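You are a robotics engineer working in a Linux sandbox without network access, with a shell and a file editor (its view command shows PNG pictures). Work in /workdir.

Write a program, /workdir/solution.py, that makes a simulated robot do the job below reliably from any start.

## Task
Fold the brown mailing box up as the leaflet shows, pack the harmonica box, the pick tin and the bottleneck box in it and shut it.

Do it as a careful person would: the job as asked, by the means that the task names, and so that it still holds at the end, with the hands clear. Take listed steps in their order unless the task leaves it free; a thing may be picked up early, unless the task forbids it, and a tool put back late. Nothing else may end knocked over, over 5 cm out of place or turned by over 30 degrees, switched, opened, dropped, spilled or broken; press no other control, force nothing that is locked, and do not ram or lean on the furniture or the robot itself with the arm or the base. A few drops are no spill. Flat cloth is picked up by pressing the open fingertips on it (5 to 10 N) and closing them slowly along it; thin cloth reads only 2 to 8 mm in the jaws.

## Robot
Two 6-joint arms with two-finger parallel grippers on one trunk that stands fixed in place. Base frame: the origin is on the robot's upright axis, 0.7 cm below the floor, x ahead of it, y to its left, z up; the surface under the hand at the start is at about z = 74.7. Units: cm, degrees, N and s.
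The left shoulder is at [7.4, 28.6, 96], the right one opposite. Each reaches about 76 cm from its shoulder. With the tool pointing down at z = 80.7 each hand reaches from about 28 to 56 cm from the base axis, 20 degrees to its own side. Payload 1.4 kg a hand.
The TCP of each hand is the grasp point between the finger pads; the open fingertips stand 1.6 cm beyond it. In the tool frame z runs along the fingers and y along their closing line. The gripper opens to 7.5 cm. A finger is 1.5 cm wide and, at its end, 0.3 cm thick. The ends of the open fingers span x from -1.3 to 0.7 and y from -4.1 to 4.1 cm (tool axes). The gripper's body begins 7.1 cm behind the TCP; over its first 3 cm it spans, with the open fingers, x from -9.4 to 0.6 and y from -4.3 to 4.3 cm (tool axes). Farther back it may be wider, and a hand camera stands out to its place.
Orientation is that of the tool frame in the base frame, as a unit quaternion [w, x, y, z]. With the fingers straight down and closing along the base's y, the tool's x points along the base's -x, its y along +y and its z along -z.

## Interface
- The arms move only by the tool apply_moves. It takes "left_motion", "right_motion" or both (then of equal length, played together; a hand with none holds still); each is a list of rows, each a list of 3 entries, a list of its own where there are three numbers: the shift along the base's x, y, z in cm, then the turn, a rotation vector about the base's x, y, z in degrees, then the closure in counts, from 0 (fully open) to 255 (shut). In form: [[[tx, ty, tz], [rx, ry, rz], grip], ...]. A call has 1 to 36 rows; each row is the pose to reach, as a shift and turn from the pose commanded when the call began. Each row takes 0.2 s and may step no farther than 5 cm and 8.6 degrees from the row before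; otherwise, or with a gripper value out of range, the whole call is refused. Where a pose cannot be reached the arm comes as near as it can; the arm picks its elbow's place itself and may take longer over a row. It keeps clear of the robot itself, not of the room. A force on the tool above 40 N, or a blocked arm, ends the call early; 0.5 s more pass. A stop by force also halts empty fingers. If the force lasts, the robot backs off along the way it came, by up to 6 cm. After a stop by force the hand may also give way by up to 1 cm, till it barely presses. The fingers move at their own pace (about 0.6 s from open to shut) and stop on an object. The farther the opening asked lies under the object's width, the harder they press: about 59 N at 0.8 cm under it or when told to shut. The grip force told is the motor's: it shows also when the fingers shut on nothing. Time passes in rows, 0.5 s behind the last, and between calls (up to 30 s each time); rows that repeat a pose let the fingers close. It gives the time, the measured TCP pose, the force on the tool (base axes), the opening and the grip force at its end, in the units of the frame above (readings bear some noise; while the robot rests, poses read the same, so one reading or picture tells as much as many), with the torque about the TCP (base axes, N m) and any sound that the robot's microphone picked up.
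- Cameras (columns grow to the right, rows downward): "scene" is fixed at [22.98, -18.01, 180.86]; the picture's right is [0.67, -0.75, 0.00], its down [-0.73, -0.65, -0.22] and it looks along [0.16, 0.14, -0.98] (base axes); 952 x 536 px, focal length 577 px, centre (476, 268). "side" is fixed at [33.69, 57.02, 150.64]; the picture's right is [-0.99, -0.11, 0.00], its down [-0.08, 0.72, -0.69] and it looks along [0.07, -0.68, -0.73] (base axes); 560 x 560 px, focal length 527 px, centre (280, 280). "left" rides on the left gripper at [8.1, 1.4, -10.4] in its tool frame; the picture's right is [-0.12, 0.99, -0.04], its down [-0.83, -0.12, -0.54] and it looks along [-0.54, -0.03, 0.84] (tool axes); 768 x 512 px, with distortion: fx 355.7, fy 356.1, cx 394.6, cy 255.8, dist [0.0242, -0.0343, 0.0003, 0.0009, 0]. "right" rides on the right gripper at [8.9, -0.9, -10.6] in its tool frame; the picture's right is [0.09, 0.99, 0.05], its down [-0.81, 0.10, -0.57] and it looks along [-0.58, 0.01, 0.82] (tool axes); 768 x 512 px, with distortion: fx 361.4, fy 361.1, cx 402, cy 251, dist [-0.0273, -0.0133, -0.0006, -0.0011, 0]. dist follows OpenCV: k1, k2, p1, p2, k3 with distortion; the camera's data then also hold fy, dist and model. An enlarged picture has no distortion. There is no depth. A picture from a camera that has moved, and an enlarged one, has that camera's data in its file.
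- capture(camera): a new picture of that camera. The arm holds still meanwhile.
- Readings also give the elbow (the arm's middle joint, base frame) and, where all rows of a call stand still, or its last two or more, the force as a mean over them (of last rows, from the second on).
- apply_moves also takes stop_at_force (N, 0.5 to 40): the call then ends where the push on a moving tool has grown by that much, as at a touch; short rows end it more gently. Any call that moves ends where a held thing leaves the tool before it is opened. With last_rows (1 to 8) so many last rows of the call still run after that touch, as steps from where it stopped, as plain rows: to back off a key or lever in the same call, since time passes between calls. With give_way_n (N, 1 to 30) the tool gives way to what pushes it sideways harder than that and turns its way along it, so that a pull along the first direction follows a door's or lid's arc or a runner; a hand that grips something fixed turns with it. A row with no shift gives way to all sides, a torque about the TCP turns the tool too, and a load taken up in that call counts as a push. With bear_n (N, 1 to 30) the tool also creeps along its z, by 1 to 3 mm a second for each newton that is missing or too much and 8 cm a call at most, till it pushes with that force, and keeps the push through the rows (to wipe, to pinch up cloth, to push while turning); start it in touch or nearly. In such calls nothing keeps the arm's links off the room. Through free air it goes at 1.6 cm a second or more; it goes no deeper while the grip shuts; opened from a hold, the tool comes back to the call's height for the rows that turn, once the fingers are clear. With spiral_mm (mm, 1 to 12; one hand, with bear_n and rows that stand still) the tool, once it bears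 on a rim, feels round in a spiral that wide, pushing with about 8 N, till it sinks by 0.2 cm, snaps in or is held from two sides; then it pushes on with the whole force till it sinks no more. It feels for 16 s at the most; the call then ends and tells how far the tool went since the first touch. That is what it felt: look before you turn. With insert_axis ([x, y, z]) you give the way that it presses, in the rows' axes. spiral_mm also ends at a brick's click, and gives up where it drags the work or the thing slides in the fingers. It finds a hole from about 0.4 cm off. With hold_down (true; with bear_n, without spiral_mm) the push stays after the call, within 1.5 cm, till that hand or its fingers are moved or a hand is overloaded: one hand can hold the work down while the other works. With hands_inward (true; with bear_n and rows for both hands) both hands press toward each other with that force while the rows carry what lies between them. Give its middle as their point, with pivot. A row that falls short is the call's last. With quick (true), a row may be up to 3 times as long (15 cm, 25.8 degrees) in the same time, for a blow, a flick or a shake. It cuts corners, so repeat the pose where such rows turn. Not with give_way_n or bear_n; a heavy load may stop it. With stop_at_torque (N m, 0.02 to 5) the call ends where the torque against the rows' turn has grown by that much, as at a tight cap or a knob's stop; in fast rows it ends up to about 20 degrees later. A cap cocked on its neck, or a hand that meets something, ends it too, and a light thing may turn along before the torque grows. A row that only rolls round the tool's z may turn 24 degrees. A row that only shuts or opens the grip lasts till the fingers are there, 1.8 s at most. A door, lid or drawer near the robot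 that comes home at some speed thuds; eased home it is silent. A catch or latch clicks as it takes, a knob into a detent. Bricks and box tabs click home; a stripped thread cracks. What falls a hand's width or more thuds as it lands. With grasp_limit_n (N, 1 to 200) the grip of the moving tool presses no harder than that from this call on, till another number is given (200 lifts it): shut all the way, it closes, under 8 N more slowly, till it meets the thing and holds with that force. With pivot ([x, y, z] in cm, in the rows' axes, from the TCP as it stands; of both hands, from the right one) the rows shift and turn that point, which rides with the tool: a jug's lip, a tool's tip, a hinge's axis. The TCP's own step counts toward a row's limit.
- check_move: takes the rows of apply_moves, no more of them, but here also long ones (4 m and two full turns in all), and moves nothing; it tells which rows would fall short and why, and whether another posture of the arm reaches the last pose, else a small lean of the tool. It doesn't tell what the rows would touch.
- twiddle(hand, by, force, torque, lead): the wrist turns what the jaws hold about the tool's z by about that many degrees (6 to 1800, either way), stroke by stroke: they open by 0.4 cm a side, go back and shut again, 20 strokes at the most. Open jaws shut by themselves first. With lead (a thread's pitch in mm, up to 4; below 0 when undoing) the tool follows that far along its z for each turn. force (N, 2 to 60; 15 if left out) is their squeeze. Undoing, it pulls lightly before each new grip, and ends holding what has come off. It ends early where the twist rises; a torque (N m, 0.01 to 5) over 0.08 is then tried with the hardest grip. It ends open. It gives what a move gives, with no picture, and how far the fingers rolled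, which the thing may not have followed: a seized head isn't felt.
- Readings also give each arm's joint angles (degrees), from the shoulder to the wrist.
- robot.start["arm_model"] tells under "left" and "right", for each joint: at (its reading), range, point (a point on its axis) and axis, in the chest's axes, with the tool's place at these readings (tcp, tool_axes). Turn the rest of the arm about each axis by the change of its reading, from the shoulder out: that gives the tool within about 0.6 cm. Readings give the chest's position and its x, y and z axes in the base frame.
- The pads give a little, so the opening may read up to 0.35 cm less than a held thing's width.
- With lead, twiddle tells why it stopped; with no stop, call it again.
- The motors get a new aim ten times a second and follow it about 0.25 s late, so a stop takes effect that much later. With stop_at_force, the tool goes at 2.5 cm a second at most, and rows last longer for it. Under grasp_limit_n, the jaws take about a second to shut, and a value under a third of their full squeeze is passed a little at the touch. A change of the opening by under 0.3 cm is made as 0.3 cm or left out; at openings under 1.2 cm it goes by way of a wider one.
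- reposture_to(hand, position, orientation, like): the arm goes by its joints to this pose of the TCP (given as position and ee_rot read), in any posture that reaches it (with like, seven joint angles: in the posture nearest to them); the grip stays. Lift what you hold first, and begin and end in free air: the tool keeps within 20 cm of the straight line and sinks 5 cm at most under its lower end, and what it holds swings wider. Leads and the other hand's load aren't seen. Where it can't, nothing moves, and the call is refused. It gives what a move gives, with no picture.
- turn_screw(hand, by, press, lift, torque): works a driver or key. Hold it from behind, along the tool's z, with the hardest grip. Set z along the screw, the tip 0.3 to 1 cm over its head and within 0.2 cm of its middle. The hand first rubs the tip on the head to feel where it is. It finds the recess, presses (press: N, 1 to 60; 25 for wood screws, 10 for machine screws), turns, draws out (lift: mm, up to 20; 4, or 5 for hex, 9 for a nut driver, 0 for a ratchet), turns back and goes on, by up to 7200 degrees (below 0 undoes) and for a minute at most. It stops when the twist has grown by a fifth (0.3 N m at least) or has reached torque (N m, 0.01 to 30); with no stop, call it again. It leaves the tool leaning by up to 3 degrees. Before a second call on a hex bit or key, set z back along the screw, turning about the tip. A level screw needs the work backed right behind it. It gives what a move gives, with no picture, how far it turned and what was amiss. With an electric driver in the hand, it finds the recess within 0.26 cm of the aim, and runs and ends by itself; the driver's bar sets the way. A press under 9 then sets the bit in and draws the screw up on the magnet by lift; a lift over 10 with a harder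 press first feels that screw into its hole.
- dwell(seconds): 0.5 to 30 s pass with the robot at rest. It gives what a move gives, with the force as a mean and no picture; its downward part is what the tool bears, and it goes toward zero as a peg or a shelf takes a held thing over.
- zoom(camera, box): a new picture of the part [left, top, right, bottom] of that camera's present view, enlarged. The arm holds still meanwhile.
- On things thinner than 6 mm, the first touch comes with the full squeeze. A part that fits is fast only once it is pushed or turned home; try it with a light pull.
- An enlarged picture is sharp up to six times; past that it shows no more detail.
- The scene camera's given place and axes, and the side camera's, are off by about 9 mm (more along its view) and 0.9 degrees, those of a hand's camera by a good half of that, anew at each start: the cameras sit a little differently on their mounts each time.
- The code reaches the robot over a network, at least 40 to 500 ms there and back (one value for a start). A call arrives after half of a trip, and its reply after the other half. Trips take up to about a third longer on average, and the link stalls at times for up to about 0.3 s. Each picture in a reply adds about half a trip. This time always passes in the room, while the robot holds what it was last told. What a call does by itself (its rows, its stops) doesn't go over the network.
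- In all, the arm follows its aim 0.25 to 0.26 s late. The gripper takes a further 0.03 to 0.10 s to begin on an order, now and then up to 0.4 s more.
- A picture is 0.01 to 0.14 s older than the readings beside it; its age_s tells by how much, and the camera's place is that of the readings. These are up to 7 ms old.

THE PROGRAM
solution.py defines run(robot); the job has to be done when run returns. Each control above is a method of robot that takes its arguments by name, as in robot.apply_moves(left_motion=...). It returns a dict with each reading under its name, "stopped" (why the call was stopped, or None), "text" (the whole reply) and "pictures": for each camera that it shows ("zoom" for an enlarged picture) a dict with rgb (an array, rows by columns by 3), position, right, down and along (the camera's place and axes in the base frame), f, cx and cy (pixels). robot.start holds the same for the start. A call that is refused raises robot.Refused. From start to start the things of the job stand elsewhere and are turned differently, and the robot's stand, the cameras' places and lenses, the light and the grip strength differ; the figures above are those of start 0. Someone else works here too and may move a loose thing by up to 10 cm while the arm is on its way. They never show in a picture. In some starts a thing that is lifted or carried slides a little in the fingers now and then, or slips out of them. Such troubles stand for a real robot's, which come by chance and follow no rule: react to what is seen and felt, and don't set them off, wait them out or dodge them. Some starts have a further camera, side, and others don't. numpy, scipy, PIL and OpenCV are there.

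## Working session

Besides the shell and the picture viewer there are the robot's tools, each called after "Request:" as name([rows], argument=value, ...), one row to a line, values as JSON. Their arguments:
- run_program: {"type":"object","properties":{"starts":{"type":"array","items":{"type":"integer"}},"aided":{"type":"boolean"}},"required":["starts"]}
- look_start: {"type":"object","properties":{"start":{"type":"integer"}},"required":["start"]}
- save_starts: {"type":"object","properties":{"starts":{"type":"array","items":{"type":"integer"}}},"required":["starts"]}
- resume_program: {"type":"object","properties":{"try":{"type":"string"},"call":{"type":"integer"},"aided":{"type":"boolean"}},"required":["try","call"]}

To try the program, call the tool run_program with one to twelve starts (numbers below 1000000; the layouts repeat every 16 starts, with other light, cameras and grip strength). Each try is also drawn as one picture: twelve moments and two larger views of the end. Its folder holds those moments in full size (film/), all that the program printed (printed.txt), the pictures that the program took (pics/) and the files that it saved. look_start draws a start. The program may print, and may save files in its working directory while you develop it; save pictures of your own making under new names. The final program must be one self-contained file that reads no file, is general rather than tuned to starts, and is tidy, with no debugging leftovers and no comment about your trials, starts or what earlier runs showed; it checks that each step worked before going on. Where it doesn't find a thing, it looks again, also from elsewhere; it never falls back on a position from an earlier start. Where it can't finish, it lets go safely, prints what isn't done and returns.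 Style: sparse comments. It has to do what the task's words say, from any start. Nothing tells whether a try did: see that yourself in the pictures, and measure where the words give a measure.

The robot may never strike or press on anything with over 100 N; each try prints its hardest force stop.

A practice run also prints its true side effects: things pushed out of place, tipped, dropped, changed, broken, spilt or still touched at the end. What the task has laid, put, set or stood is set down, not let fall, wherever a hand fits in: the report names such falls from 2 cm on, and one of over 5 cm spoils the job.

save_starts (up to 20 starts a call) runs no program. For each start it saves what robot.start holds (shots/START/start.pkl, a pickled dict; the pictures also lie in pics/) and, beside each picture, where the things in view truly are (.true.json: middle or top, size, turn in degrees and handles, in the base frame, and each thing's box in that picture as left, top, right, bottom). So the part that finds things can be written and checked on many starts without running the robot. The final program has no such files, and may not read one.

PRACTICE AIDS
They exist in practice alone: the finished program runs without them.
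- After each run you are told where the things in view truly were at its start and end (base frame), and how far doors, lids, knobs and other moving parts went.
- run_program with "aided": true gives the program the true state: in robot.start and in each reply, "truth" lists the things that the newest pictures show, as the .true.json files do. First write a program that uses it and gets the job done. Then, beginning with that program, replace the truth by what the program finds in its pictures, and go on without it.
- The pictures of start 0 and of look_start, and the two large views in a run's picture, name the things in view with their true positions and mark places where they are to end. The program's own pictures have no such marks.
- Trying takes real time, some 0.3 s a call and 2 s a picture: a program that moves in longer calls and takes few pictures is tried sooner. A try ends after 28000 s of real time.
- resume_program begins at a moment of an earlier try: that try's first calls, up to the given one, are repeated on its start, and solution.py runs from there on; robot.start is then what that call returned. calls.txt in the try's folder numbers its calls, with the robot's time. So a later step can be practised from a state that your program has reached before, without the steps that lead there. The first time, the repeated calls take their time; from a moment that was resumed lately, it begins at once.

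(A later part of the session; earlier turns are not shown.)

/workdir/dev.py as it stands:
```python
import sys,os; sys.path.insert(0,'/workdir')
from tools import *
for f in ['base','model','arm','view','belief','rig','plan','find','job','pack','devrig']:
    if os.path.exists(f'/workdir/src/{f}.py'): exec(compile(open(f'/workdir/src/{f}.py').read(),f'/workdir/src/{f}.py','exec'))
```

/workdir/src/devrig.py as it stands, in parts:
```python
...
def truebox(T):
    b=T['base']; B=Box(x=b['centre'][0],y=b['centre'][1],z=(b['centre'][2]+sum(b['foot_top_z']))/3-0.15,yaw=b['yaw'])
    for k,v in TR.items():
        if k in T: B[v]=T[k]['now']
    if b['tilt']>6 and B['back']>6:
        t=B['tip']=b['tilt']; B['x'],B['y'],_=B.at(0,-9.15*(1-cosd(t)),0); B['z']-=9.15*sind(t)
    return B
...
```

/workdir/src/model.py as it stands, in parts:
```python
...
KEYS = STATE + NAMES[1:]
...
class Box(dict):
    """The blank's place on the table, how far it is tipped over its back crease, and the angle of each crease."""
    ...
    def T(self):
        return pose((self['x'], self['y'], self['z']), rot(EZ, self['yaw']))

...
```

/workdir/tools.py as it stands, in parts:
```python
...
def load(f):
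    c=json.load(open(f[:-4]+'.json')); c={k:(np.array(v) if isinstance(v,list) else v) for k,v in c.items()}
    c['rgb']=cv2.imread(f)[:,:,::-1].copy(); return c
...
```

```bash
cd /workdir && cat src/rig.py src/plan.py
```

```text
# ---------------------------------------------------------------- the robot

def find_fingertip(view, tip, R, y):
    """The picture point of the fingertip's corner that is expected at `y` along the closing line, or None."""
    centre = view.project(tip + R @ V(0.55, y, 0))
    up = unit(centre - view.project(tip + R @ V(0.6, y + 0.05 * np.sign(y), -1)))
    right, k, step = V(-up[1], up[0]), view.f[0] / np.linalg.norm(tip - view.p), 0.02
    a, b = np.arange(-1.8, 1.8, step), np.arange(1.8, -3, -step)
    red = view.sample(view.rgb, centre + k * (a[None, :, None] * right + b[:, None, None] * up)).max(2)
    dark = cv2.threshold(red, 0, 1, cv2.THRESH_BINARY_INV + cv2.THRESH_OTSU)[1]
    dark = cv2.morphologyEx(dark, cv2.MORPH_OPEN, np.ones((11, 7), np.uint8))
    count, labels, stats, _ = cv2.connectedComponentsWithStats(dark)
    if count < 2:
        return None
    i = 1 + np.argmax(stats[1:, cv2.CC_STAT_AREA])
    finger, top = labels == i, stats[i, cv2.CC_STAT_TOP]
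    if not 3 < top < len(b) - 55 or finger[top + 10].sum() * step > 0.75 or finger[top + 50].sum() * step > 1.6:
        return None
    return centre + k * ((a[0] + np.flatnonzero(finger[top + 4]).mean() * step) * right + (b[top] + step / 2) * up)


class Rig:
    clicks = 0

    def __init__(self, robot):
        self.robot = robot
        self.left, self.right = self.arms = [Arm(name, robot.start) for name in ('left', 'right')]
        self.fixed = {name: View(pic) for name, pic in robot.start['pictures'].items() if name in ('scene', 'side')}
        self.belief = Belief()
        for arm in self.arms:
            arm.error = self.belief.x[self.belief.part[arm.name + ' arm']]

    @property
    def box(self):
        return self.belief.box

    def other(self, arm):
        return self.right if arm is self.left else self.left

    def call(self, control, **arguments):
        reply = getattr(self.robot, control)(**arguments)
        self.clicks += len(re.findall('heard:.*click', reply['text']))
        if 'left_position' in reply:
            for arm in self.arms:
                arm.read(reply)
        return reply

    def move(self, arm, path, step=3.0, turn=7.0, rest=0, **options):
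        """Takes a hand through waypoints (pose, opening, push); what is left out or None stays."""
        now, rows = (arm.aim, arm.wanted_opening, arm.push), []
        for waypoint in path:
            goal = [old if new is None else new for new, old in itertools.zip_longest(waypoint, now)]
            shift = between(now[0], goal[0])
            asked = between(*(Posture(arm.side, T).pushing(push) for T, _, push in (now, goal)))
            count = int(max(norm(shift[3:]) / step, norm(shift[:3]) / turn, norm(asked[3:]) / 4.4, norm(asked[:3]) / 8,
                            norm((goal[2] - now[2])[:3]) / 4, 0.1) + 0.99)
            for u in np.arange(1, count + 1) / count:
                push = now[2] + (goal[2] - now[2]) * u
                rows.append((arm.as_read(nudged(now[0], shift * u), push), goal[1], push))
            now = goal
        rows += rows[-1:] * rest
        return all(self.play(arm, rows[i:i + 36], options) for i in range(0, len(rows), 36))

    def play(self, arm, rows, options, resumes=4):
        poses = [Posture(arm.side, T).pushing(push) for T, _, push in rows]
        motion = [[((T - arm.sent) @ V(*-TIP, 1))[:3].tolist(), rotvec((T @ inv(arm.sent))[:3, :3]).tolist(),
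                   int(np.clip(round(255 * (1 - row[1] / FULL_OPENING)), 0, 255))] for T, row in zip(poses, rows)]
        reply = self.call('apply_moves', **{arm.name + '_motion': motion}, **options)
        short = re.search(r'row (\d+):.*?short by ([\d.]+) cm and ([\d.]+)', reply['text'])
        before, last = arm.sent, int(short.group(1)) - 1 if short else -1
        (arm.wanted, arm.wanted_opening, arm.push), arm.sent = rows[last], poses[last]
        if reply['stopped']:
            arm.wanted, arm.sent, arm.push = arm.reading, arm.reading, NO_PUSH
        elif short:
            back = between(poses[last], ([before] + poses)[last])
            back *= min(1, (float(short.group(2)) + float(short.group(3)) / 5) / (norm(back[3:]) + norm(back[:3]) / 5 + 0.01))
            arm.wanted, arm.sent = nudged(arm.wanted, back), nudged(arm.sent, back)
        arm.astray |= bool(short or reply['stopped'])
        if 'left the tool' in reply['text'] and resumes:
            row = re.search(r'stopped in row (\d+)', reply['text'])
            return self.play(arm, rows[int(row.group(1)) - 1 if row else -1:], options, resumes - 1)
        return not reply['stopped'] and norm(rows[last][0] - rows[-1][0]) < 0.5

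    def go(self, arm, T=None, opening=None, push=None, **options):
        return self.move(arm, [(T, opening, push)], **options)

    def hold(self, seconds=8):
        self.call('dwell', seconds=seconds)

    def regain(self, arm):
        """After a stop the commanded pose is only roughly known; in free air this sets it anew."""
        if arm.astray:
            p, R = split(arm.sent @ pose(-TIP))
            try:
                self.call('reposture_to', hand=arm.name, position=p.tolist(), orientation=np.roll(Rotation.from_matrix(R).as_quat(), 1).tolist())
                arm.astray = False
            except self.robot.Refused:
                pass

    def home_in(self, arm, T, within=0.15, tries=2):
        """Makes up for the joints' friction till the hand is where it should be."""
        for _ in range(tries):
            miss = T[:3, 3] - arm.tip
            if norm(miss) > within:
                self.go(arm, pose(miss * min(1, 1.5 / norm(miss))) @ arm.aim)

    def view(self, camera, centre=None, size=None):
        """A new picture, enlarged to `size` cm around `centre` if that is given, placed by the present estimate."""
        arm = {'left': self.left, 'right': self.right}.get(camera)
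        if centre is None:
            view = View(self.call('capture', camera=camera)['pictures'][camera])
        else:
            whole = self.view(camera) if arm else self.fixed[camera]
            if not arm:
                whole.place(self.belief.x[self.belief.part[camera]].copy())
            half = min(whole.f[0] * size / 2 / np.linalg.norm(centre - whole.p), whole.h / 2 - 1)
            middle = np.clip(whole.project(centre), half, V(whole.w, whole.h) - half)
            part = [int(v) for v in (*(middle - half), *(middle + half))]
            view = View(self.call('zoom', camera=camera, box=part)['pictures']['zoom'])
        return self.placed(view, camera)

    def placed(self, view, camera):
        arm = {'left': self.left, 'right': self.right}.get(camera)
        part = self.belief.part
        view.terms = np.zeros((6, len(self.belief.x)))
        if arm:
            posture = Posture(arm.side, arm.reading)
            J = posture.joint_effects() * JOINT_SCATTER
            view.pivot, view.scatter = posture.tip, J @ J.T + np.diag(np.repeat([0.1, 0.04], 3) ** 2)
            view.terms[:, part[camera + ' arm']] = posture.error_terms(arm.push)
            view.terms[:, part[camera]] = np.kron(np.eye(2), posture.R)
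        else:
            view.terms[:, part[camera]] = np.eye(6)
            view.scatter = np.diag(np.repeat([0.015, 0.03], 3) ** 2)
        view.place(view.terms @ self.belief.x)
        for each in self.arms:
            T = each.pose
            for piece in hand_pieces(each.opening, each.camera)[:6 if each is arm else None]:
                view.hide(moved(T, piece), 0.25 if each is arm else 0.6)
            for a, b, radius in Posture(each.side, T).links() if each is not arm else []:
                view.hide(np.linspace(a, b, 6), radius + 0.5)
        return view

    def sight_fingers(self, arm):
        """Learns from the fingertips in a hand's picture how its camera sits on the hand."""
        view = self.view(arm.name, arm.tip, 10)
        view.place(np.zeros(6))
        ys = [0.0] if arm.opening < 0.3 else [s * (arm.opening / 2 + 0.12) for s in (1, -1)]
        tip, R = split(arm.reading)
        found = [find_fingertip(view, tip, R, y) for y in ys]
        if any(uv is None for uv in found):
            return False
        corners = moved(arm.reading, np.array([(0.55, y, 0) for y in ys]))
        expected = view.project(corners)
        A = np.zeros((expected.size, len(self.belief.x)))
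        for j, nudge in enumerate(np.kron(np.eye(2), R).T):
            view.place(0.05 * nudge)
            A[:, self.belief.part[arm.name].start + j] = (view.project(corners) - expected).ravel() / 0.05
        self.belief.measure(A, (np.array(found) - expected).ravel(), 0.003 * view.f[0])
        return True


# ---------------------------------------------------------------- planning

TIP_BALLS, FINGER_BALLS = 12, 52
HOLD = force(-12 * EZ)
FAIR = 0.25
Option = collections.namedtuple('Option', 'score cost stroke arm grip hold')
Stage = collections.namedtuple('Stage', 'T opening angles floor press', defaults=({}, np.eye(4), 0))


def lean(degrees):
    return turned(-EX, degrees)


def spot(out, up, inward=0.0):
    """A hand's frame beside a crease, with the jaws across it and leaning `inward`."""
    return shifted(0, out, -up) @ lean(inward)


def on_flap(angle, radius):
    """The frame of a hand that holds a flap by its faces, `radius` from the crease."""
    return lean(angle - 90) @ shifted(z=-radius)


def grips(places, tilts, cost):
    """Ways to set the hand in a frame: along its x, tilted about the closing line, either way round."""
    ways = list(itertools.product(places, tilts, (0, 180)))
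    return (np.array([shifted(x) @ turned(EY, tilt) @ turned(EZ, flip) for x, tilt, flip in ways]),
            np.array([cost(x, tilt) for x, tilt, _ in ways]))


def pokes():
    """Ways to point shut fingers at a spot from above."""
    tilts = [(0, 0)] + list(itertools.product((20, 38), range(0, 360, 45)))
    Rs = np.array([rot(EZ, way) @ rot(EX, tilt) @ rot(EZ, roll) @ DOWN for tilt, way in tilts for roll in range(0, 360, 45)])
    return pose(R=Rs)


def gap(balls, others):
    (P, r), (Q, s) = balls, others
    Q, s = Q.reshape(-1, 3), np.broadcast_to(s, Q.shape[:-1]).ravel()
    return ((cdist(P.reshape(-1, 3), Q) - s).min(1).reshape(P.shape[:-1]) - r).min(-1)


def hand_at(arm, T, opening):
    balls = hand_balls(opening, arm.camera)
    return moved(T, balls[:, :3]), balls[:, 3]


def nearest(distances, held):
    """The least of these distances; the fingers may touch what is `held`."""
    for name in distances.keys() & held:
        distances[name][..., :FINGER_BALLS] = np.inf
    return np.min(list(distances.values()), 0)


def room(balls, box, floor=None, held=()):
    """How far balls are from the table and the box. In the blank's frame, if the floor's pose in it is given."""
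    P, r = balls
    distances = box.distances(P, floor)
    distances['table'] = P[..., 2] - (box['z'] if floor is None else 0)
    return (nearest(distances, held) - r)[..., TIP_BALLS if held else 0:].min(-1)


class Stroke:
    """A hand's work on the box: its stages in the frame `base`, the grips to choose from and the panels it touches."""

    def __init__(self, base, stages, ways, held, back_off=4.0, helper=None):
        self.base, self.stages, (self.grips, self.costs) = base, stages, ways
        self.held, self.back_off, self.helper = held, back_off, helper
        first = base @ stages[0].T @ self.grips @ shifted(z=-back_off)
        self.poses = np.stack([first] + [stage.floor @ base @ stage.T @ self.grips for stage in stages], 1)
        self.rooms = self.only = None

    def room(self, arm, box):
        if self.rooms is None:
            self.rooms = np.min([room(hand_at(arm, self.poses[:, i], stage.opening), box.but(stage.angles), stage.floor, self.held)
                                 for i, stage in enumerate(self.stages[:1] + self.stages)], 0)
        return 0.5 + self.rooms


class Planner(Rig):
    """Scores are in cm of clearance, or the like of it; 1 is ample and 0 is none."""

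    def clear_of_things(self, balls, held=(), floor=None):
        """How far balls are from the things on the table; the box's contents go with it if its floor is given a pose."""
        P, r = balls
        inside = P if floor is None else moved(self.box.T @ inv(floor), P)
        distances = {name: prism.distance(inside if name in self.contents else P) for name, prism in self.things.items()}
        return (nearest({**distances, 'far': 0 * P[..., 0] + 30}, held) - r).min(-1)

    def scores(self, arm, stroke, box):
        poses = box.T @ stroke.poses
        scores = np.minimum(arm.ease(poses).min(1), 1)
        if scores.max() <= 0:
            return scores
        limits = [scores, stroke.room(arm, box)]
        for i, stage in enumerate(stroke.stages, 1):
            hand = hand_at(arm, poses[:, i], stage.opening)
            limits += [self.clear_of_things(hand, stroke.held, box.T @ stage.floor) / 1.5]
            if stage.press:
                limits += [arm.ease(Posture(arm.side, poses[:, i]).pushing(force(-stage.press * EZ))),
                           -self.table.beside(hand[0][:, :TIP_BALLS]).max(1) / 2]
        if self.other(arm).holding:
            limits += [(gap(self.bulk(arm, poses), self.bulk(self.other(arm), self.other(arm).holding.on(box))).min(1) - 1) / 4]
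        return np.min(limits, 0)

    def bulk(self, arm, T=None):
        return arm.bulk(Posture(arm.side, arm.pose if T is None else T))

    def way_cost(self, arm, T):
        return np.abs(Posture(arm.side, T).q - Posture(arm.side, arm.pose).q).max(-1) / 1000

    def options(self, stroke, box):
        """The best grips for a stroke; where it needs a helper, each with the best hold of the other hand."""
        for arm in [arm for arm in self.arms if not arm.holding and stroke.only in (None, arm)]:
            scores = self.scores(arm, stroke, box)
            costs = stroke.costs + self.way_cost(arm, box.T @ stroke.poses[:, 0])
            best = [i for i in np.argsort(costs - scores) if scores[i] > 0]
            if best and not stroke.helper:
                yield Option(scores[best[0]], costs[best[0]], stroke, arm, stroke.grips[best[0]], None)
            elif best:
                holds, poses, hold_scores, hold_costs = self.holds(self.other(arm), stroke, box)
                helper, radii = self.bulk(self.other(arm), box.T @ poses)
                for i in best[::len(best) // 20 + 1]:
                    worker = self.bulk(arm, box.T @ stroke.poses[i])[0].reshape(poses.shape[1], -1, len(radii), 3)
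                    apart = np.min([gap((helper[:, k], radii), (balls, radii)) for k, balls in enumerate(worker)], 0)
                    both = np.minimum(np.minimum(hold_scores, scores[i]), (apart - 1) / 4)
                    j = np.argmax(both - hold_costs - (both <= 0))
                    yield Option(both[j], hold_costs[j] + costs[i], stroke, arm, stroke.grips[i], holds[j])

    def choose(self, strokes, box):
        options = [option for stroke in strokes for option in self.options(stroke, box) if option.score > 0]
        return max(options, key=lambda o: o.score - o.cost - (o.score < FAIR), default=Option(0, 0, None, None, None, None))

    def holds(self, arm, stroke, box):
        """The ways in which `arm` can steady the box: grips, poses, scores and costs. By default shut fingers press on it."""
        if isinstance(stroke.helper, Stroke):
            ways = stroke.helper
            return ways.grips, ways.poses, self.scores(arm, ways, box), ways.costs + self.way_cost(arm, box.T @ ways.poses[:, 0])
        states = [box.but(stage.angles) for stage in stroke.stages[::-2]]
        points = block((-5.5, 0, 5.5), (-5.5, 0, 6.5), [0.3])
        for name, ys in (('lid', (17, 24)), ('front', [-12])):
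            if name in stroke.helper and all(abs(state[n]) < 4 for state in states for n in lineage(name)):
                points += block((-4.5, 4.5), ys, [0.3])
        poses = np.concatenate(np.array([pose(p) for p in points])[:, None] @ pokes())
        scores = np.minimum(arm.ease(Posture(arm.side, box.T @ poses).pushing(HOLD)), arm.ease(box.T @ poses @ shifted(z=-4)))
        keep = np.argsort(-scores)[:max((scores > 0).sum(), 1)]
        poses, scores = poses[keep], np.minimum(scores[keep], 1)
        for state in states:
            scores = np.minimum(scores, room(hand_at(arm, poses, 0), state, np.eye(4), ['floor']) * 1.5)
        stays = np.abs(box.T @ poses - arm.aim).max((1, 2)) < 1
        stays &= self.way_cost(arm, box.T @ poses) < 0.008
        return poses, poses[:, None], scores, self.way_cost(arm, box.T @ poses) + 0.5 * (1 + poses[:, 2, 2]) + 0.2 * ~stays

    def places(self):
        """The poses that the box can be slid to, those first where both hands reach all round it."""
        box = self.box
        here = V(box['x'], box['y'], box['yaw'])
        goals = np.array(block(range(26, 51, 2), range(-21, 43, 3), here[2] + np.arange(-60, 61, 10)))
        ways = here + (goals - here) * V(0, 0.25, 0.5, 0.75, 1)[:, None, None]
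        T = pose(ways * [1, 1, 0] + box['z'] * EZ, from_rotvec(ways.reshape(-1, 3) * EZ).reshape(5, -1, 3, 3))
        outline = moved(T, box.outline())
        clear = self.clear_of_things((outline, 0), floor=T)
        free = (clear[1:] > np.minimum(clear[0] - 0.1, 1)).all(0) & (clear[-1] > 1) & (np.abs(outline[-1, ..., 0] - 39) < 24).all(1)
        free &= (self.table.beside(moved(T[-1], np.array(block((-4, 4), (-13, 14), [0]) + [(0, 29, 0)]))) < 0).all(1)
        for arm in [arm for arm in self.arms if arm.holding]:
            free &= (arm.ease(T[1:] @ arm.holding.held) > 0.1).all(0) & (arm.ease(T[-1] @ arm.holding.held @ shifted(z=-5)) > 0)
            free &= arm.ease(T[-1] @ inv(box.T) @ arm.holding.on(box)) > FAIR
        off = np.column_stack([goals[:, 0] - 40, goals[:, 1] + 5 * cosd(goals[:, 2]), wrap(goals[:, 2], 180) / 4])
        order = np.argsort(norm(off, axis=1) + 0.4 * norm((goals - here) / [1, 1, 3], axis=1))
        return [box.but(dict(zip(PLACE, goals[i]))) for i in order if free[i]]

    def place_for(self, strokes, score):
        """Where the box should lie for one of these strokes, or None if no place beats this score."""
        best = None
        for rank, box in enumerate(self.places()):
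            there = self.choose(strokes, box).score
            if there > score + 0.05:
                best, score = box, there
            if best and score > max(0.75 - rank / 400, 0.35):
                break
        return best

    def route(self, arm, goal, opening, load=None):
        """Poses on a clear way to `goal`, or None. `load` is what the hand holds, as balls in its frame."""
        def blend(at):
            return np.maximum(1 - np.abs(at[:, None] - np.arange(4)), 0)
        ends, box, rng = np.array([arm.aim, goal]), self.box, np.random.default_rng(0)
        q = Posture(arm.side, ends).q
        shares = np.r_[np.linspace(0, 1, 8, False), np.linspace(1, 2, 26, False), np.linspace(2, 3, 9)]
        seeds = Posture(arm.side, np.array([[shifted(z=max(box['z'] + height - T[2, 3], 0)) @ T for T in ends]
                                            for height in (0, 7, 12, 18, 26, 34)])).q
        for scatter, count, slack in ((0, 1, 0.1), (10, 6, 0.3), (25, 12, 0.4), (10, 8, 0.5), (20, 12, 0.7), (6, 8, 1.0)):
            vias = np.concatenate([seeds + (k > 0) * scatter * rng.normal(size=seeds.shape) * V(1, 0.5, 0.5, 1, 1, 2) for k in range(count)])
            knots = np.array([[q[0], *pair, q[1]] for pair in np.clip(vias, [-140, -60, 48, -77, -75, -108], [140, 100, 160, 77, 75, 108])])
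            T = hand_pose(arm.side, blend(shares) @ knots)
            hand, bulk = hand_at(arm, T, max(opening, arm.opening)), self.bulk(arm, T)
            parts = [hand, (bulk[0][..., 4:, :], bulk[1][4:])] + ([(moved(T, load[0]), load[1])] if load else [])
            clear = np.min([np.minimum(room(part, box), self.clear_of_things(part)) for part in parts]
                           + [6 * arm.ease(T), gap(bulk, self.bulk(self.other(arm))) - 1.5], 0)
            turn = np.degrees(norm(np.diff(T[..., :3, :3], axis=1), axis=(2, 3)) / 1.414)
            rows = np.cumsum(np.maximum(norm(np.diff(T[..., :3, 3], axis=1), axis=2) / 3.8, turn / 7.2), 1)
            rows = np.pad(rows, ((0, 0), (1, 0)))
            needed = np.minimum(np.minimum(clear[:, :1] + 0.5 * rows, clear[:, -1:] + 0.5 * (rows[:, -1:] - rows)) - 0.4, 2.0)
            short = np.maximum(needed - clear, 0).max(1)
            ranks = np.argsort(rows[:, -1] + 40 * short)
            i, seeds = ranks[0], knots[ranks[:6], 1:3] if scatter else seeds
            if short[i] < slack:
                return [*hand_pose(arm.side, blend(np.interp(steps(0, rows[i, -1], 1), rows[i], shares)[1:-1]) @ knots[i]), goal]
        return None

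    def travel(self, arm, goal, opening=None, load=None):
        opening = arm.wanted_opening if opening is None else opening
        self.let_up(arm)
        way = self.route(arm, goal, opening, load)
        if way is None or gap(self.bulk(arm, goal), self.bulk(self.other(arm))) < 2:
            self.park(self.other(arm))
            way = self.route(arm, goal, opening, load)
        if way is None or not self.move(arm, [(T, opening) for T in way], step=4.4, turn=8):
            raise Mishap('the %s hand found no clear way' % arm.name)
        self.regain(arm)

    def park(self, arm):
        if arm.holding:
            return
        self.let_up(arm)
        goal = pose((17, 54 * arm.side, 99), rot(EZ, 50 * arm.side) @ DOWN)
        if norm(goal - arm.aim) > 1:
            self.move(arm, [(T,) for T in self.route(arm, goal, arm.opening) or [arm.aim]], step=4.4, turn=8)

    def let_up(self, arm):
        """Takes a hand off the blank that it has been steadying."""
        if arm.push.any():
            self.move(arm, [(None, None, NO_PUSH), (arm.aim @ shifted(z=-4),)])

    def steady(self, arm, hold):
        T = self.box.T @ hold
        if not (arm.push.any() and self.way_cost(arm, T) < 0.008 and norm(T - arm.aim) < 2):
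            self.travel(arm, T @ shifted(z=-4), 0)
            self.move(arm, [(T @ shifted(z=-1),), (T,), (None, None, HOLD)], step=1.5)
```

```bash
cd /workdir && ./ll 083_start10 295 355 200; echo; ./ll 083_start2 266 282 200
```

```text
[295]  | L[8.7 4.0 8.4] F[2 -2 2] w0.2 | R[-4.2 32.2 7.0] F[4 1 2] w6.5
[297]  | L[8.7 4.0 8.4] F[0 -3 2] w0.2 | R[-3.8 32.5 6.4] F[-0 -1 0] w6.5
[298]  | L[8.7 4.0 8.4] F[1 -2 2] w0.2 | R[-3.9 32.6 6.5] F[2 1 -0] w6.5
[299]  | L[8.7 4.0 8.4] F[1 -2 1] w0.2 | R[-3.3 34.1 0.9] F[0 -1 2] w6.5
[300]  | L[8.7 4.0 8.4] F[0 -2 2] w0.2 | R[-3.3 34.1 0.8] F[-0 -1 -2] w5.0
[301]  | L[8.7 4.0 8.4] F[1 -3 2] w0.2 | R[-3.0 33.0 1.5] F[3 6 7] w3.1
[302]  | L[8.8 3.9 8.4] F[1 -4 3] w0.2 | R[-3.1 32.3 6.0] F[-3 -2 -3] w7.5
[303]  | L[8.8 3.9 8.4] F[1 -3 4] w0.2 | R[-3.2 31.1 7.3] F[5 3 0] w7.5
[307]  | L[8.7 4.0 8.4] F[1 -2 3] w0.2 | R[-2.0 33.4 2.1] F[-1 -0 2] w6.6
[309]  | L[8.7 4.0 8.4] F[1 -1 3] w0.2 | R[-2.1 33.4 1.9] F[1 -0 1] w6.6
[310]  | L[8.7 4.0 8.4] F[0 -2 1] w0.2 | R[-2.2 33.4 -0.1] F[-1 -1 23] w6.6
[311]  | L[8.6 4.2 8.3] F[1 -1 0] w0.2 | R[-2.2 33.4 -0.1] F[3 0 23] w5.8
[312] FL=44 | L[8.6 4.2 8.3] F[1 -2 2] w0.2 | R[-2.2 33.1 1.5] F[2 3 24] w4.4
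[313] FL=20 | L[8.7 4.1 8.4] F[1 -2 6] w0.2 | R[-2.2 34.2 2.5] F[-3 0 0] w7.4
[314]  | L[8.7 4.1 8.4] F[-0 -1 5] w0.2 | R[-2.1 32.0 3.0] F[4 4 0] w7.5
[318]  | L[8.7 3.9 8.4] F[1 -3 3] w0.2 | R[0.0 32.9 3.5] F[-4 -1 -0] w7.0
[320]  | L[8.7 3.9 8.4] F[-0 -2 3] w0.2 | R[0.0 32.9 3.6] F[-1 -1 -1] w7.0
[321] FL=19 | L[8.8 3.8 8.4] F[2 -4 5] w0.2 | R[-0.2 33.3 -0.0] F[5 3 7] w4.1
[322] FL=78 | L[8.8 3.8 8.4] F[0 -2 0] w0.2 | R[-0.2 32.1 2.8] F[-0 -0 20] w0.5
[323] FL=89 | L[8.8 3.8 8.4] F[1 -3 4] w0.2 | R[-0.2 31.3 2.9] F[4 1 7] w0.2
[324] FL=107 | L[8.8 3.8 8.4] F[1 -2 3] w0.2 | R[-0.1 30.5 2.8] F[3 2 3] w0.2
[325] FL=91 | L[8.8 3.8 8.4] F[3 -4 2] w0.2 | R[-0.2 31.4 2.9] F[-0 -1 -1] w0.2
[326] FL=56 | L[8.8 3.8 8.4] F[1 -4 4] w0.2 | R[0.2 32.4 2.5] F[3 0 1] w4.4
[327]  | L[8.8 3.8 8.4] F[2 -3 2] w0.2 | R[0.2 32.5 2.6] F[1 -0 -1] w4.4
[328]  | L[8.8 3.8 8.4] F[1 -2 2] w0.2 | R[0.1 32.4 6.1] F[0 -0 -2] w4.4
[332]  | L[8.7 4.0 8.4] F[1 -2 3] w0.2 | R[-10.1 24.4 2.0] F[-1 1 1] w6.5
[334]  | L[8.7 4.0 8.4] F[1 -3 2] w0.2 | R[-10.2 24.3 1.9] F[1 0 1] w6.5
[335]  | L[8.7 4.0 8.4] F[1 -3 3] w0.2 | R[-10.1 24.3 1.7] F[-0 1 1] w6.5
[336]  | L[8.7 4.0 8.4] F[1 -2 2] w0.2 | R[-9.9 24.6 0.0] F[4 1 26] w6.4
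[337]  | L[8.7 4.1 8.4] F[1 -2 2] w0.2 | R[-10.3 24.5 -0.0] F[2 1 25] w5.3
[338]  | L[8.7 4.1 8.4] F[0 -3 3] w0.2 | R[-8.8 24.6 0.6] F[-2 1 22] w3.2
[339]  | L[8.7 4.1 8.4] F[-0 -0 5] w0.2 | R[-10.4 24.6 2.3] F[-5 -2 -2] w7.5
[340]  | L[8.7 4.1 8.4] F[-0 -1 6] w0.2 | R[-8.8 24.6 2.8] F[-4 -0 -4] w7.5
[344]  | L[8.7 4.0 8.4] F[-1 -0 4] w0.2 | R[-10.2 22.5 1.9] F[6 1 1] w6.5
[346]  | L[8.7 4.0 8.4] F[0 -1 4] w0.2 | R[-10.2 22.5 1.9] F[-1 0 1] w6.5
[347]  | L[8.7 4.0 8.4] F[-0 -1 3] w0.2 | R[-9.9 22.6 1.5] F[-0 1 -1] w6.5
[348]  | L[8.7 4.0 8.4] F[-0 -1 2] w0.2 | R[-10.0 22.9 0.1] F[6 1 27] w6.5
[349]  | L[8.7 4.0 8.4] F[-0 -1 2] w0.2 | R[-10.4 22.8 0.0] F[-0 -1 24] w5.3
[350]  | L[8.7 4.0 8.4] F[0 -1 2] w0.2 | R[-9.3 22.8 0.9] F[-3 -1 21] w3.3
[351]  | L[8.7 4.0 8.4] F[1 -2 3] w0.2 | R[-10.9 22.6 2.4] F[-2 -0 -3] w7.5
[352]  | L[8.7 4.0 8.4] F[-1 -1 4] w0.2 | R[-9.0 23.1 2.8] F[-2 -1 -2] w7.5

[267]  | L[8.6 -0.2 1.5] F[1 -0 0] w0.2 | R[-2.7 35.4 12.0] F[0 -0 2] w0.0
[272]  | L[8.6 -0.2 1.6] F[1 1 0] w0.2 | R[-1.8 35.2 10.9] F[-1 1 2] w0.0
[273]  | L[8.6 -0.2 1.5] F[1 1 1] w0.2 | R[-1.0 35.9 9.8] F[-4 2 -1] w0.0
[274]  | L[8.6 -0.2 1.6] F[1 1 0] w0.2
[276]  | L[8.6 -0.2 1.5] F[1 -0 1] w0.2 | R[-4.0 30.0 14.4] F[-1 2 4] w0.0
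[277]  | L[8.6 -0.2 1.6] F[1 -0 1] w0.2 | R[-4.0 30.1 14.3] F[1 -0 1] w0.0
[278]  | L[8.6 -0.2 1.5] F[0 -0 -1] w0.2 | R[-2.6 31.9 15.9] F[-4 1 -1] w0.0
[282]  | L[8.6 -0.2 1.6] F[2 0 -1] w0.2 | R[-2.6 35.2 11.8] F[3 -1 1] w0.0
```

```bash
cd /workdir && cat src/devrig.py | head -140; sed -n '/^\[266\]/,/^\[283\]/p' runs/083_start2/long.txt | cut -c1-260; sed -n 266,284p runs/083_start2/calls.txt | cut -c1-200
```

```text
import pickle, time, base64, zlib
np.set_printoptions(suppress=True, precision=2, linewidth=220)
TR={'left side':'side-','right side':'side+','left front ear':'front ear-','right front ear':'front ear+','left back ear':'back ear-','right back ear':'back ear+','front wall':'front','wall top':'top','inner wall':'inner','back wall':'back','lid':'lid','left lid wing':'wing-','right lid wing':'wing+','lid flap':'flap'}
AB={'side-':'S-','side+':'S+','front ear-':'FE-','front ear+':'FE+','back ear-':'BE-','back ear+':'BE+','front':'F','top':'T','inner':'I','back':'B','lid':'L','wing-':'W-','wing+':'W+','flap':'FL'}
def truebox(T):
    b=T['base']; B=Box(x=b['centre'][0],y=b['centre'][1],z=(b['centre'][2]+sum(b['foot_top_z']))/3-0.15,yaw=b['yaw'])
    for k,v in TR.items():
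        if k in T: B[v]=T[k]['now']
    if b['tilt']>6 and B['back']>6:
        t=B['tip']=b['tilt']; B['x'],B['y'],_=B.at(0,-9.15*(1-cosd(t)),0); B['z']-=9.15*sind(t)
    return B
def draw(view,box,col=(0,255,0),im=None,r=20):
    if im is None: im=view.rgb[:,:,::-1].copy()
    k,P,*_=box.edges(view.p); UV=view.project(P)
    for kk,uv,ok in zip(k,UV,view.shows(UV)):
        if ok: cv2.circle(im,(int(uv[0]*16),int(uv[1]*16)),r,col if not EDGE_CREASE[kk] else (255,128,0),-1,cv2.LINE_AA,4)
    return im
SAVED=STAGE=UNTIL=None; NOSIDE=False; VERBOSE=()
STAGES=['survey','fold_sides','fold_ears','fold_front','fold_back','fold_wings','pack_all','shut_lid']
import io,traceback
Plain=Job
LAST=[0,0]; _weigh=Belief.weigh
def weigh(b,views,guesses):
    LAST[:]=_weigh(b,views,guesses),guesses; return LAST[0]
Belief.weigh=weigh
class Job(Plain):
    verbose=False
    def __init__(self, robot):
        self.truth={}; self.n=0; self.shots=[]; self.t=0; self.tag=''; self.fresh=set(); self.chosen=''
        self.robot=robot
        if not SAVED: super().__init__(robot)
        else:
            class U(pickle.Unpickler):
                def persistent_load(s,k): return self if k=='self' else globals()[k]
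            self.__dict__.update(U(io.BytesIO(zlib.decompress(base64.b64decode(SAVED)))).load())
            for a in self.arms: a.error=self.belief.x[self.belief.part[a.name+' arm']]
        if NOSIDE is True or NOSIDE==2 and not SAVED and round(self.fixed['scene'].p0[0]*100)%2: self.fixed.pop('side',None)
        self.log('cameras',*self.fixed)
        self.note(robot.start)
    def mark(self,name):
        self.call('dwell',seconds=0.5)
        for v in self.fixed.values(): v.rgb=v.tones=v.free=None
        class P(pickle.Pickler):
            def persistent_id(s,o): return 'self' if o is self else o.__name__ if isinstance(o,type) and globals().get(o.__name__) is o and o.__module__==__name__ else None
        f=io.BytesIO(); P(f).dump({k:v for k,v in self.__dict__.items() if k not in('robot','shots','views','reply')})
        open('mark_%s.txt'%name,'w').write(base64.b64encode(zlib.compress(f.getvalue())).decode())
        self.log('MARK',name,self.n,'t=%.0f'%self.t)
    def log(self,*a):
        with open('log.txt','a') as f: print(*a,file=f)
    def note(self,r):
        self.t=r.get('t',self.t); self.reply=r
        for t in r.get('truth') or []:
            k=t['name'].replace('brown mailing box','').strip() or 'base'; self.truth[k]=t; self.fresh.add(TR.get(k,k))
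    def call(self,control,**kw):
        self.n+=1
        if control=='apply_moves': self.fresh=set()
        r=super().call(control,**kw); self.note(r)
        if control not in('zoom','capture','check_move'):
            extra=[l for l in r['text'].split('\n') if not re.match(r'(None|stops so|t:|left_|right_|chest|left joints|right joints)',l)]
            if extra: self.log('   !! [%d]'%self.n,self.tag,re.sub(r'\(the readings.*|out of reach, app.*?can:','',' / '.join(extra)))
        return r
    def play(self,arm,rows,options,*a):
        ok=super().play(arm,rows,options,*a); r=self.reply
        with open('moves.pkl','ab') as f: pickle.dump(dict(n=self.n,ok=ok,side=arm.side,sent=arm.sent,rows=rows,read=arm.reading,F=r[arm.name+'_contact_force'],Fm=arm.force,M=r[arm.name+'_moment'],tag=self.tag,w=arm.opening),f)
        with open('long.txt','a') as f: print(self.state(),file=f)
        if self.tag.split(' ')[0] in VERBOSE and not self.__dict__.get('travelling'): self.snap()
        return ok
    def travel(self,*a,**k):
        self.travelling=True
        try: super().travel(*a,**k)
        finally: self.travelling=False
    def view(self,camera,*a):
        v=super().view(camera,*a); v.n,v.cam=self.n,camera; self.__dict__.setdefault('views',[]).append(v); del self.views[:-6]
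        return v
    def keep(self,view,im=None):
        cv2.imwrite('v%04d.jpg'%view.n,view.rgb[:,:,::-1] if im is None else im,[1,85])
        self.shots.append(dict(n=view.n,cam=view.cam,tag=self.tag))
        pickle.dump(self.shots,open('shots.pkl','wb'))
    def packview(self,v):
        return dict(view={a:b for a,b in v.__dict__.items() if a not in('rgb','tones','free')},rgb=cv2.imencode('.jpg',v.rgb,[1,97,cv2.IMWRITE_JPEG_SAMPLING_FACTOR,0x111111])[1],free=cv2.imencode('.png',v.free)[1])
    def look(self,cameras,*a,**k):
        before=(self.belief.x.copy(),self.belief.C.copy())
        ok=super().look(cameras,*a,**k); vs=self.views[-len(cameras):]; s,guesses=LAST
        for v in vs: self.keep(v,draw(v,self.box))
        pickle.dump(dict(views=[self.packview(v) for v in vs],before=before,truth=self.truth,fresh=self.fresh,a=[guesses],tag=self.tag,s=s),open('f%04d.pkl'%self.n,'wb'))
        if s<0.55 and len(cameras)>1 or s<0.55 and 'scene' in cameras: self.log('   [%d] %s %s %.2f'%(self.n,self.tag,'+'.join(c[:2] for c in cameras),s))
        return ok
    def spot(self,item,near,cameras):
        ok=super().spot(item,near,cameras); vs=self.views[-len(cameras):]; t=self.truth.get(item.name)
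        for v in vs:
            im=v.rgb[:,:,::-1].copy()
            if ok: cv2.polylines(im,[cv2.convexHull(np.int32(v.project(moved(item.T,item.corners))))],True,(0,255,0),1)
            self.keep(v,im)
        pickle.dump(dict(views=[self.packview(v) for v in vs],near=near,item=item.name,truth=self.truth,x=self.belief.x),open('i%04d.pkl'%self.n,'wb'))
        self.log('   [%d] spot %s %s'%(self.n,item.name[:4],'+'.join(c[:2] for c in cameras)),'LOST' if not ok else item.place.round(1),*([] if not(ok and t) else ['err',(item.place-V(*t['centre'][:2],t['foot_top_z'][0])).round(1),'' if item.round else '%+.0f'%wrap(atand(item.T[1,0],item.T[0,0])-t['yaw'],180),'TILT%d'%t['tilt'] if t['tilt']>3 else '']))
        return ok
    def snap(self,size=44,at=(0,3,3)):
        self.keep(self.view('side' if 'side' in self.fixed else 'scene',min((a.tip for a in self.arms if not a.holding and not (a.push==HOLD).all()),key=lambda p:norm(p-self.box.at(0,5,0))),30))
    def review(self,*a,**k):
        r=super().review(*a,**k); self.log(self.state(True)); return r
    def set_hands(self,o):
        if o.score<0.5: self.log('   set %s %.2f'%(self.tag,o.score),o.arm and o.arm.name)
        return super().set_hands(o)
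    def recover(self):
        self.log('   MISHAP',self.tag,sys.exc_info()[1]); super().recover(); self.log(self.state(True))
    def state(self,review=False):
        b=self.box; f=lambda v,d:'['+' '.join('%.*f'%(d,x) for x in v)+']'
        T=truebox(self.truth) if 'base' in self.truth else b; key='was%d'%review
        was=self.__dict__.get(key,Box()); self.__dict__[key]=dict(T)
        d=[wrap(b[k]-T[k]) for k in STATE[:4]]; s=''
        if max(abs(wrap(T[k]-was[k])) for k in STATE)>1: s+='box %.1f %.1f %.0f '%(T['x'],T['y'],T['yaw'])+('tilt%d '%self.truth['base']['tilt'] if 'base' in self.truth and self.truth['base']['tilt'] else '')
        if (np.abs(d)>[.5,.5,.35,2]).any(): s+='ERR(%+.1f %+.1f %+.1f %+.0f) '%tuple(d)
        wrong=lambda k: review and k in self.fresh and abs(b[k]-T[k])>5 and k not in('top','inner')
        s+=' '.join('%s=%.0f%s'%(AB[k],T[k],'(%.0f)'%b[k] if wrong(k) else '') for k in AB if abs(T[k]-was[k])>1.5 or wrong(k))
        if not review: s+=''.join(' | %s%s F%s w%.1f'%(a.name[0].upper(),f((inv(b.T)@a.pose)[:3,3],1),f(a.force@b.T[:3,:3],0),a.opening) for a in self.arms if a.tip[2]<b['z']+20 and not (a.push==HOLD).all())
        return '[%d] %s: %s'%(self.n,self.tag,s)
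import sys
def tagged(name):
    def f(self,*a,**k):
        if name in STAGES and not (STAGES.index(STAGE) if STAGE else -1)<STAGES.index(name)<=(STAGES.index(UNTIL) if UNTIL else 9): return
        old=self.tag; self.tag=' '.join([name]+[AB.get(v,v) if isinstance(v,str) else v.name[:4] if isinstance(v,Item) else '%.0f,%.0f,%.0f'%(v['x'],v['y'],v['yaw']) for v in a[:1] if isinstance(v,(str,Item,Box))])
        try: r=getattr(Plain,name)(self,*a,**k)
        except Exception as e:
            if name in STAGES: self.log('TROUBLE',self.tag,repr(e),*([] if isinstance(e,Trouble) else traceback.format_exc().split('\n')[-7:-2]))
            raise
        if name in STAGES: self.mark(name)
        self.tag=old; return r
    setattr(Job,name,f)
for _n in STAGES+'break_crease stand_up overbend carry fold_ear lift_front roll_front lift_back raise_back lay_lid shut pack draw press_home'.split(): tagged(_n)
def why(g,st,box=None):
    box=box or g.box
    for arm in [a for a in g.arms if not a.holding and st.only in (None,a)]:
        P=box.T@st.poses; E=arm.ease(P)
        R=np.array([room(hand_at(arm,st.poses[:,i],s.opening),box.but(s.angles),s.floor,st.held) for i,s in enumerate(st.stages[:1]+st.stages)]).T+0.5
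        C=np.array([g.clear_of_things(hand_at(arm,P[:,i],s.opening),st.held) for i,s in enumerate(st.stages[:1]+st.stages)]).T/1.5
        i=np.argmax(np.min([E,R,C],0).min(1))
        g.log('  why',arm.name,'x%.0f t%.0f'%(st.grips[i][0,3],atand(st.grips[i][0,2],st.grips[i][2,2])),'ease',E[i].round(1),'room',R[i].round(1),'things',C[i].round(1),'q',Posture(arm.side,P[i,np.argmin(E[i])]).q.round())
266 529.6 s capture
267 534.1 s apply_moves
268 534.4 s capture
269 534.9 s zoom
270 535.3 s zoom
271 535.7 s capture
272 537.3 s apply_moves
273 538.3 s apply_moves
274 545.1 s apply_moves
275 553.9 s dwell
276 559.5 s apply_moves
277 560.4 s apply_moves
278 561.7 s apply_moves
279 562.0 s zoom
280 562.4 s zoom
281 562.8 s capture
282 565.1 s apply_moves
283 565.3 s capture
284 566.5 s apply_moves
```

```bash
cd /workdir && python3 tools.py -r 083_start2 -n '262<=n<=282' -c 4 -H 330 && ls runs/083_start2 | head -5; ls runs/083_start2/film
```

```text
/workdir/runs/083_start2 11
calls.txt
f0005.pkl
f0009.pkl
f0013.pkl
f0015.pkl
00_0s.png
01_23s.png
02_58s.png
03_83s.png
04_113s.png
05_143s.png
06_194s.png
07_249s.png
08_315s.png
09_405s.png
10_529s.png
11_638s.png
```

View /workdir/tmp/v.png

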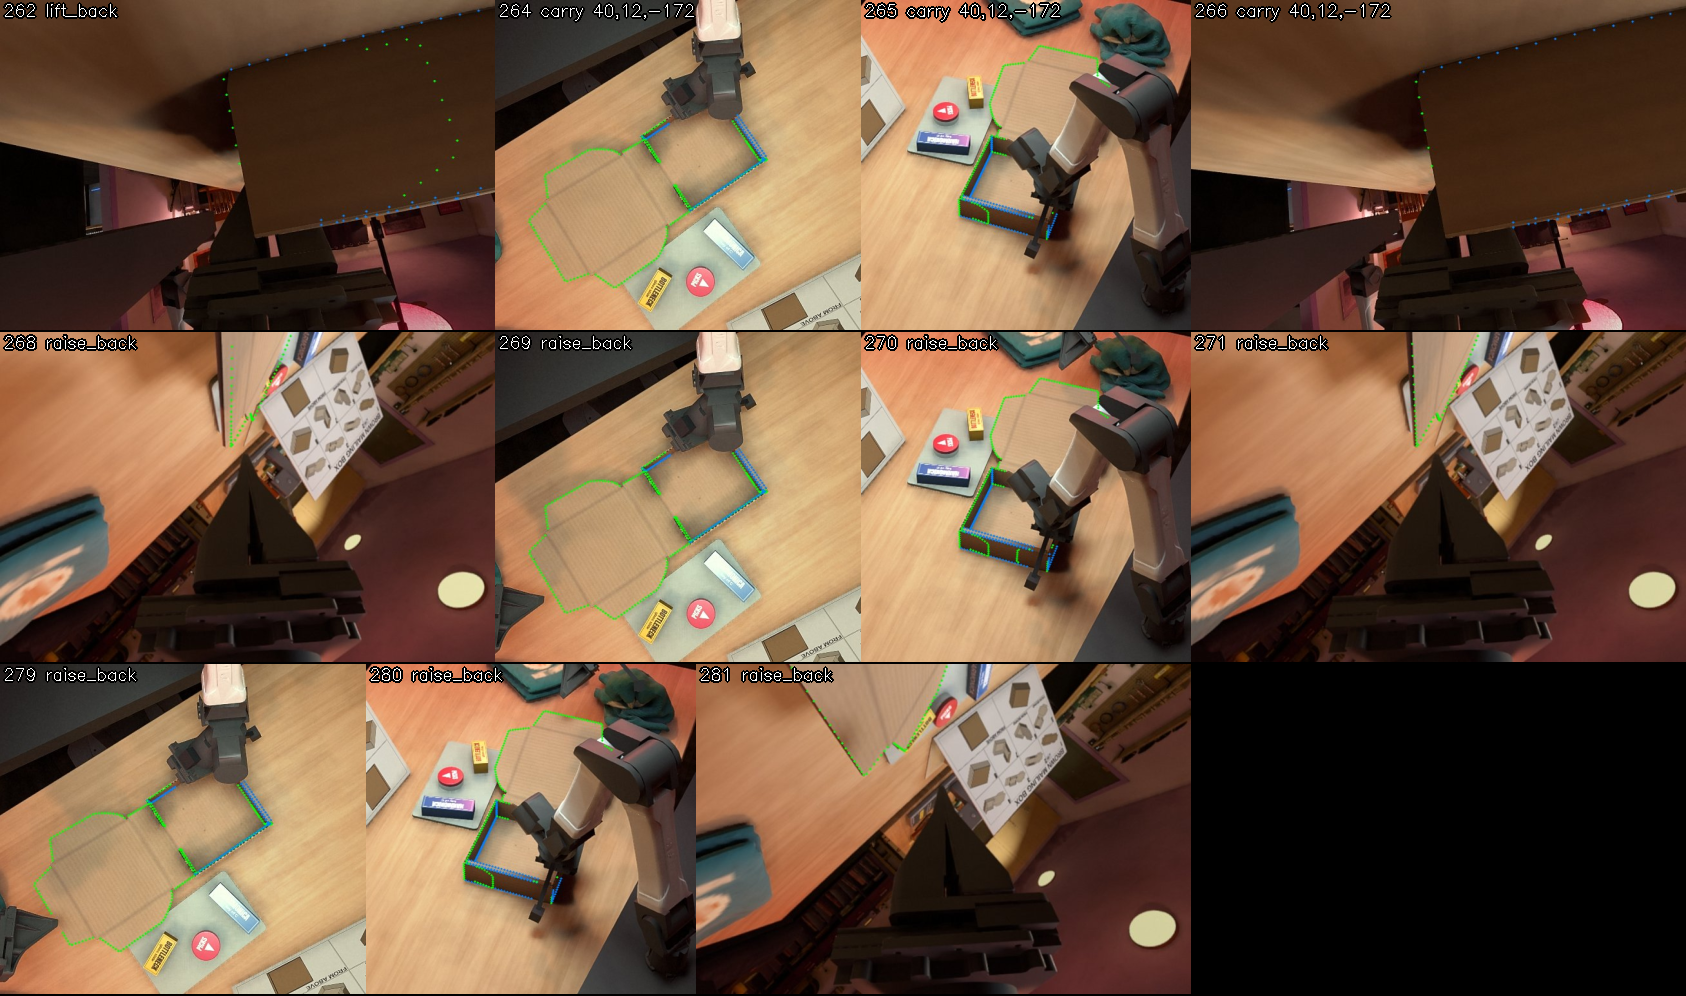

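```bash
cd /workdir && cat u.py | head -40; cat > t1.py <<'E'
from u import *
import pickle,sys,glob
run=sys.argv[1]; a,b=int(sys.argv[2]),int(sys.argv[3])
for f in sorted(glob.glob('runs/%s/f0*.pkl'%run)):
    n=int(f[-8:-4])
    if a<=n<=b:
        d=pickle.load(open(f,'rb')); B=Box(zip(KEYS,d['before'][0])); T=truebox(d['truth'])
        print(n,d['tag'],'%.2f'%d['s'],' '.join('%s %.1f/%.1f'%(k,B[k],T[k]) for k in ('x','y','z','yaw','tip','back','lid','flap')))
f=open('runs/%s/moves.pkl'%run,'rb')
while True:
    try: m=pickle.load(f)
    except EOFError: break
    if a<=m['n']<=b:
        print(m['n'],m['ok'],len(m['rows']),[(inv(B.T)@r[0])[:3,3].round(1) for r in m['rows'][:4]+m['rows'][-1:]],(inv(B.T)@m['read'])[:3,3].round(1))
E
./py t1.py 083_start2 262 294
```

```text
from dev import *
def unpack(d):
    v=View.__new__(View); v.__dict__.update(d['view']); v.rgb=cv2.imdecode(d['rgb'],1); v.free=cv2.imdecode(d['free'],0)
    log=np.log(cv2.GaussianBlur(v.rgb.astype(np.float32),(0,0),0.7)+12); v.tones=log@np.float32([[1/3,1.4,0.5],[1/3,-1.4,0.5],[1/3,0,-1.0]]); return v
def rundir(r): return sorted(glob.glob(f'/workdir/runs/{r}*'))[0]
def getp(r,name):
    d=pickle.load(open(f'{rundir(r)}/{name}.pkl','rb')); d['views']=[unpack(v) for v in d['views']]; return d
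def topview(g,boxes=(),k=5):
    im=np.full((90*k,130*k,3),255,np.uint8); px=lambda P:np.int32(np.stack([(65-P[...,1])*k,(90-P[...,0])*k],-1))
    G=np.stack(np.meshgrid(90-np.arange(90*k)/k,65-np.arange(130*k)/k,indexing='ij'),-1)
    im[g.table.beside(G)<0]=(200,225,240)
    for p in g.things.values(): im[p.beside(G)<0]=im[p.beside(G)<0]*0.7
    for s in(1,-1): cv2.circle(im,tuple(map(int,px(V(6,30*s)))),52*k,(0,0,0),1); cv2.circle(im,tuple(map(int,px(V(6,30*s)))),3*k,(0,0,0),-1)
    cv2.rectangle(im,tuple(map(int,px(V(14,41)))),tuple(map(int,px(V(-14,-41)))),(0,0,0))
    for i,b in enumerate(boxes):
        col=[(0,0,255),(0,140,0),(255,0,0),(200,0,200),(0,140,255),(120,120,0),(0,0,0)][i%7]
        for n in (NAMES if i==0 else ['floor','lid']): cv2.polylines(im,[px(moved(b.T,np.c_[PANELS[n].outline,0*PANELS[n].outline[:,0]]))],True,col,1)
    return im
262 lift_back 0.74 x 36.8/37.6 y 5.4/5.7 z 74.8/74.6 yaw -172.3/-172.0 tip -0.1/0.0 back -0.0/20.7 lid -0.1/0.1 flap 0.0/0.0
266 carry 40,12,-172 0.77 x 40.0/40.9 y 12.0/12.3 z 74.8/74.6 yaw -172.1/-172.0 tip -0.1/0.0 back 19.9/20.7 lid -0.1/0.1 flap 0.0/0.0
268 raise_back 0.00 x 40.0/40.9 y 12.0/12.2 z 74.8/74.6 yaw -171.9/-172.0 tip -0.1/0.0 back 20.0/20.7 lid -0.1/-1.0 flap 0.0/0.0
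271 raise_back 0.79 x 40.0/40.9 y 12.0/12.2 z 74.8/74.6 yaw -171.9/-172.0 tip -0.1/0.0 back 20.0/20.7 lid -0.1/-1.0 flap 0.0/0.0
281 raise_back 0.83 x 39.9/40.9 y 11.9/12.2 z 74.7/74.6 yaw -172.0/-172.0 tip -0.1/0.0 back 19.8/20.7 lid -0.1/-1.0 flap 0.0/0.0
283 raise_back 0.66 x 39.9/40.9 y 11.9/12.2 z 74.7/74.6 yaw -172.1/-172.0 tip -0.1/0.0 back 18.7/20.7 lid 1.2/-1.0 flap 0.0/0.0
293 raise_back 0.83 x 39.9/40.9 y 11.8/12.3 z 74.7/74.6 yaw -172.1/-172.0 tip -0.1/0.0 back 18.7/20.7 lid 1.1/-1.0 flap 0.0/0.0
263 True 8 [array([11.2,  5.7,  2.2]), array([10.7,  4.9,  2.1]), array([10.1,  4.1,  2.1]), array([9.6, 3.3, 2.1]), array([7.4, 0.1, 2. ])] [7.6 0.1 1.9]
267 True 15 [array([28.9, 65.1, 23.8]), array([25.5, 64.9, 22.6]), array([22.1, 64.4, 21.4]), array([18.8, 63.5, 20.3]), array([-1. , 36.6,  9.8])] [-3.4 35.3 13.4]
272 True 1 [array([-0.1, 37. ,  8.6]), array([-0.1, 37. ,  8.6])] [-2.5 35.3 12.2]
273 True 1 [array([ 0.7, 37.7,  7.5]), array([ 0.7, 37.7,  7.5])] [-1.6 36.  11.1]
274 True 30 [array([-0.3, 36.7,  7.6]), array([-1.4, 35.8,  7.7]), array([-2.4, 34.9,  7.9]), array([-2.3, 33.3,  8.7]), array([-2.1,  6.6, 22.7])] [-4.2  4.9 26.2]
276 True 24 [array([-2.1,  6.6, 22.7]), array([-2.1,  8.5, 23.1]), array([-2.1, 10.4, 23.4]), array([-2.1, 12.4, 23.5]), array([-2.3, 31.9, 12. ])] [-4.6 30.  15.8]
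277 True 1 [array([-2.3, 31.9, 12. ]), array([-2.3, 31.9, 12. ])] [-4.6 30.1 15.7]
278 True 2 [array([-1.6, 32.8, 12.9]), array([-0.8, 33.7, 13.8]), array([-0.8, 33.7, 13.8])] [-3.3 31.9 17.2]
282 True 2 [array([-1. , 35.3, 11.7]), array([-0.9, 36.9,  9.6]), array([-0.9, 36.9,  9.6])] [-3.3 35.3 13.2]
284 True 1 [array([-0.1, 37.4,  8.4]), array([-0.1, 37.4,  8.4])] [-2.5 35.7 12. ]
285 True 1 [array([ 0.7, 37.9,  7.2]), array([ 0.7, 37.9,  7.2])] [-1.7 36.1 10.8]
286 True 30 [array([-0.3, 36.9,  7.4]), array([-1.3, 36. ,  7.6]), array([-2.4, 35. ,  7.7]), array([-2.3, 33.4,  8.6]), array([-2.1,  6.7, 22.7])] [-4.4  5.  26.3]
288 True 24 [array([-2.1,  6.7, 22.7]), array([-2.1,  8.5, 23.1]), array([-2.1, 10.5, 23.4]), array([-2.1, 12.5, 23.5]), array([-2.3, 32. , 11.9])] [-4.6 30.2 15.5]
289 True 1 [array([-2.3, 32. , 11.9]), array([-2.3, 32. , 11.9])] [-4.6 30.2 15.5]
290 True 2 [array([-1.6, 32.9, 12.8]), array([-0.9, 33.8, 13.8]), array([-0.9, 33.8, 13.8])] [-3.2 31.8 17. ]
294 True 2 [array([-1. , 35.4, 11.7]), array([-0.9, 36.9,  9.5]), array([-0.9, 36.9,  9.5])] [-3.3 35.2 13.1]
```

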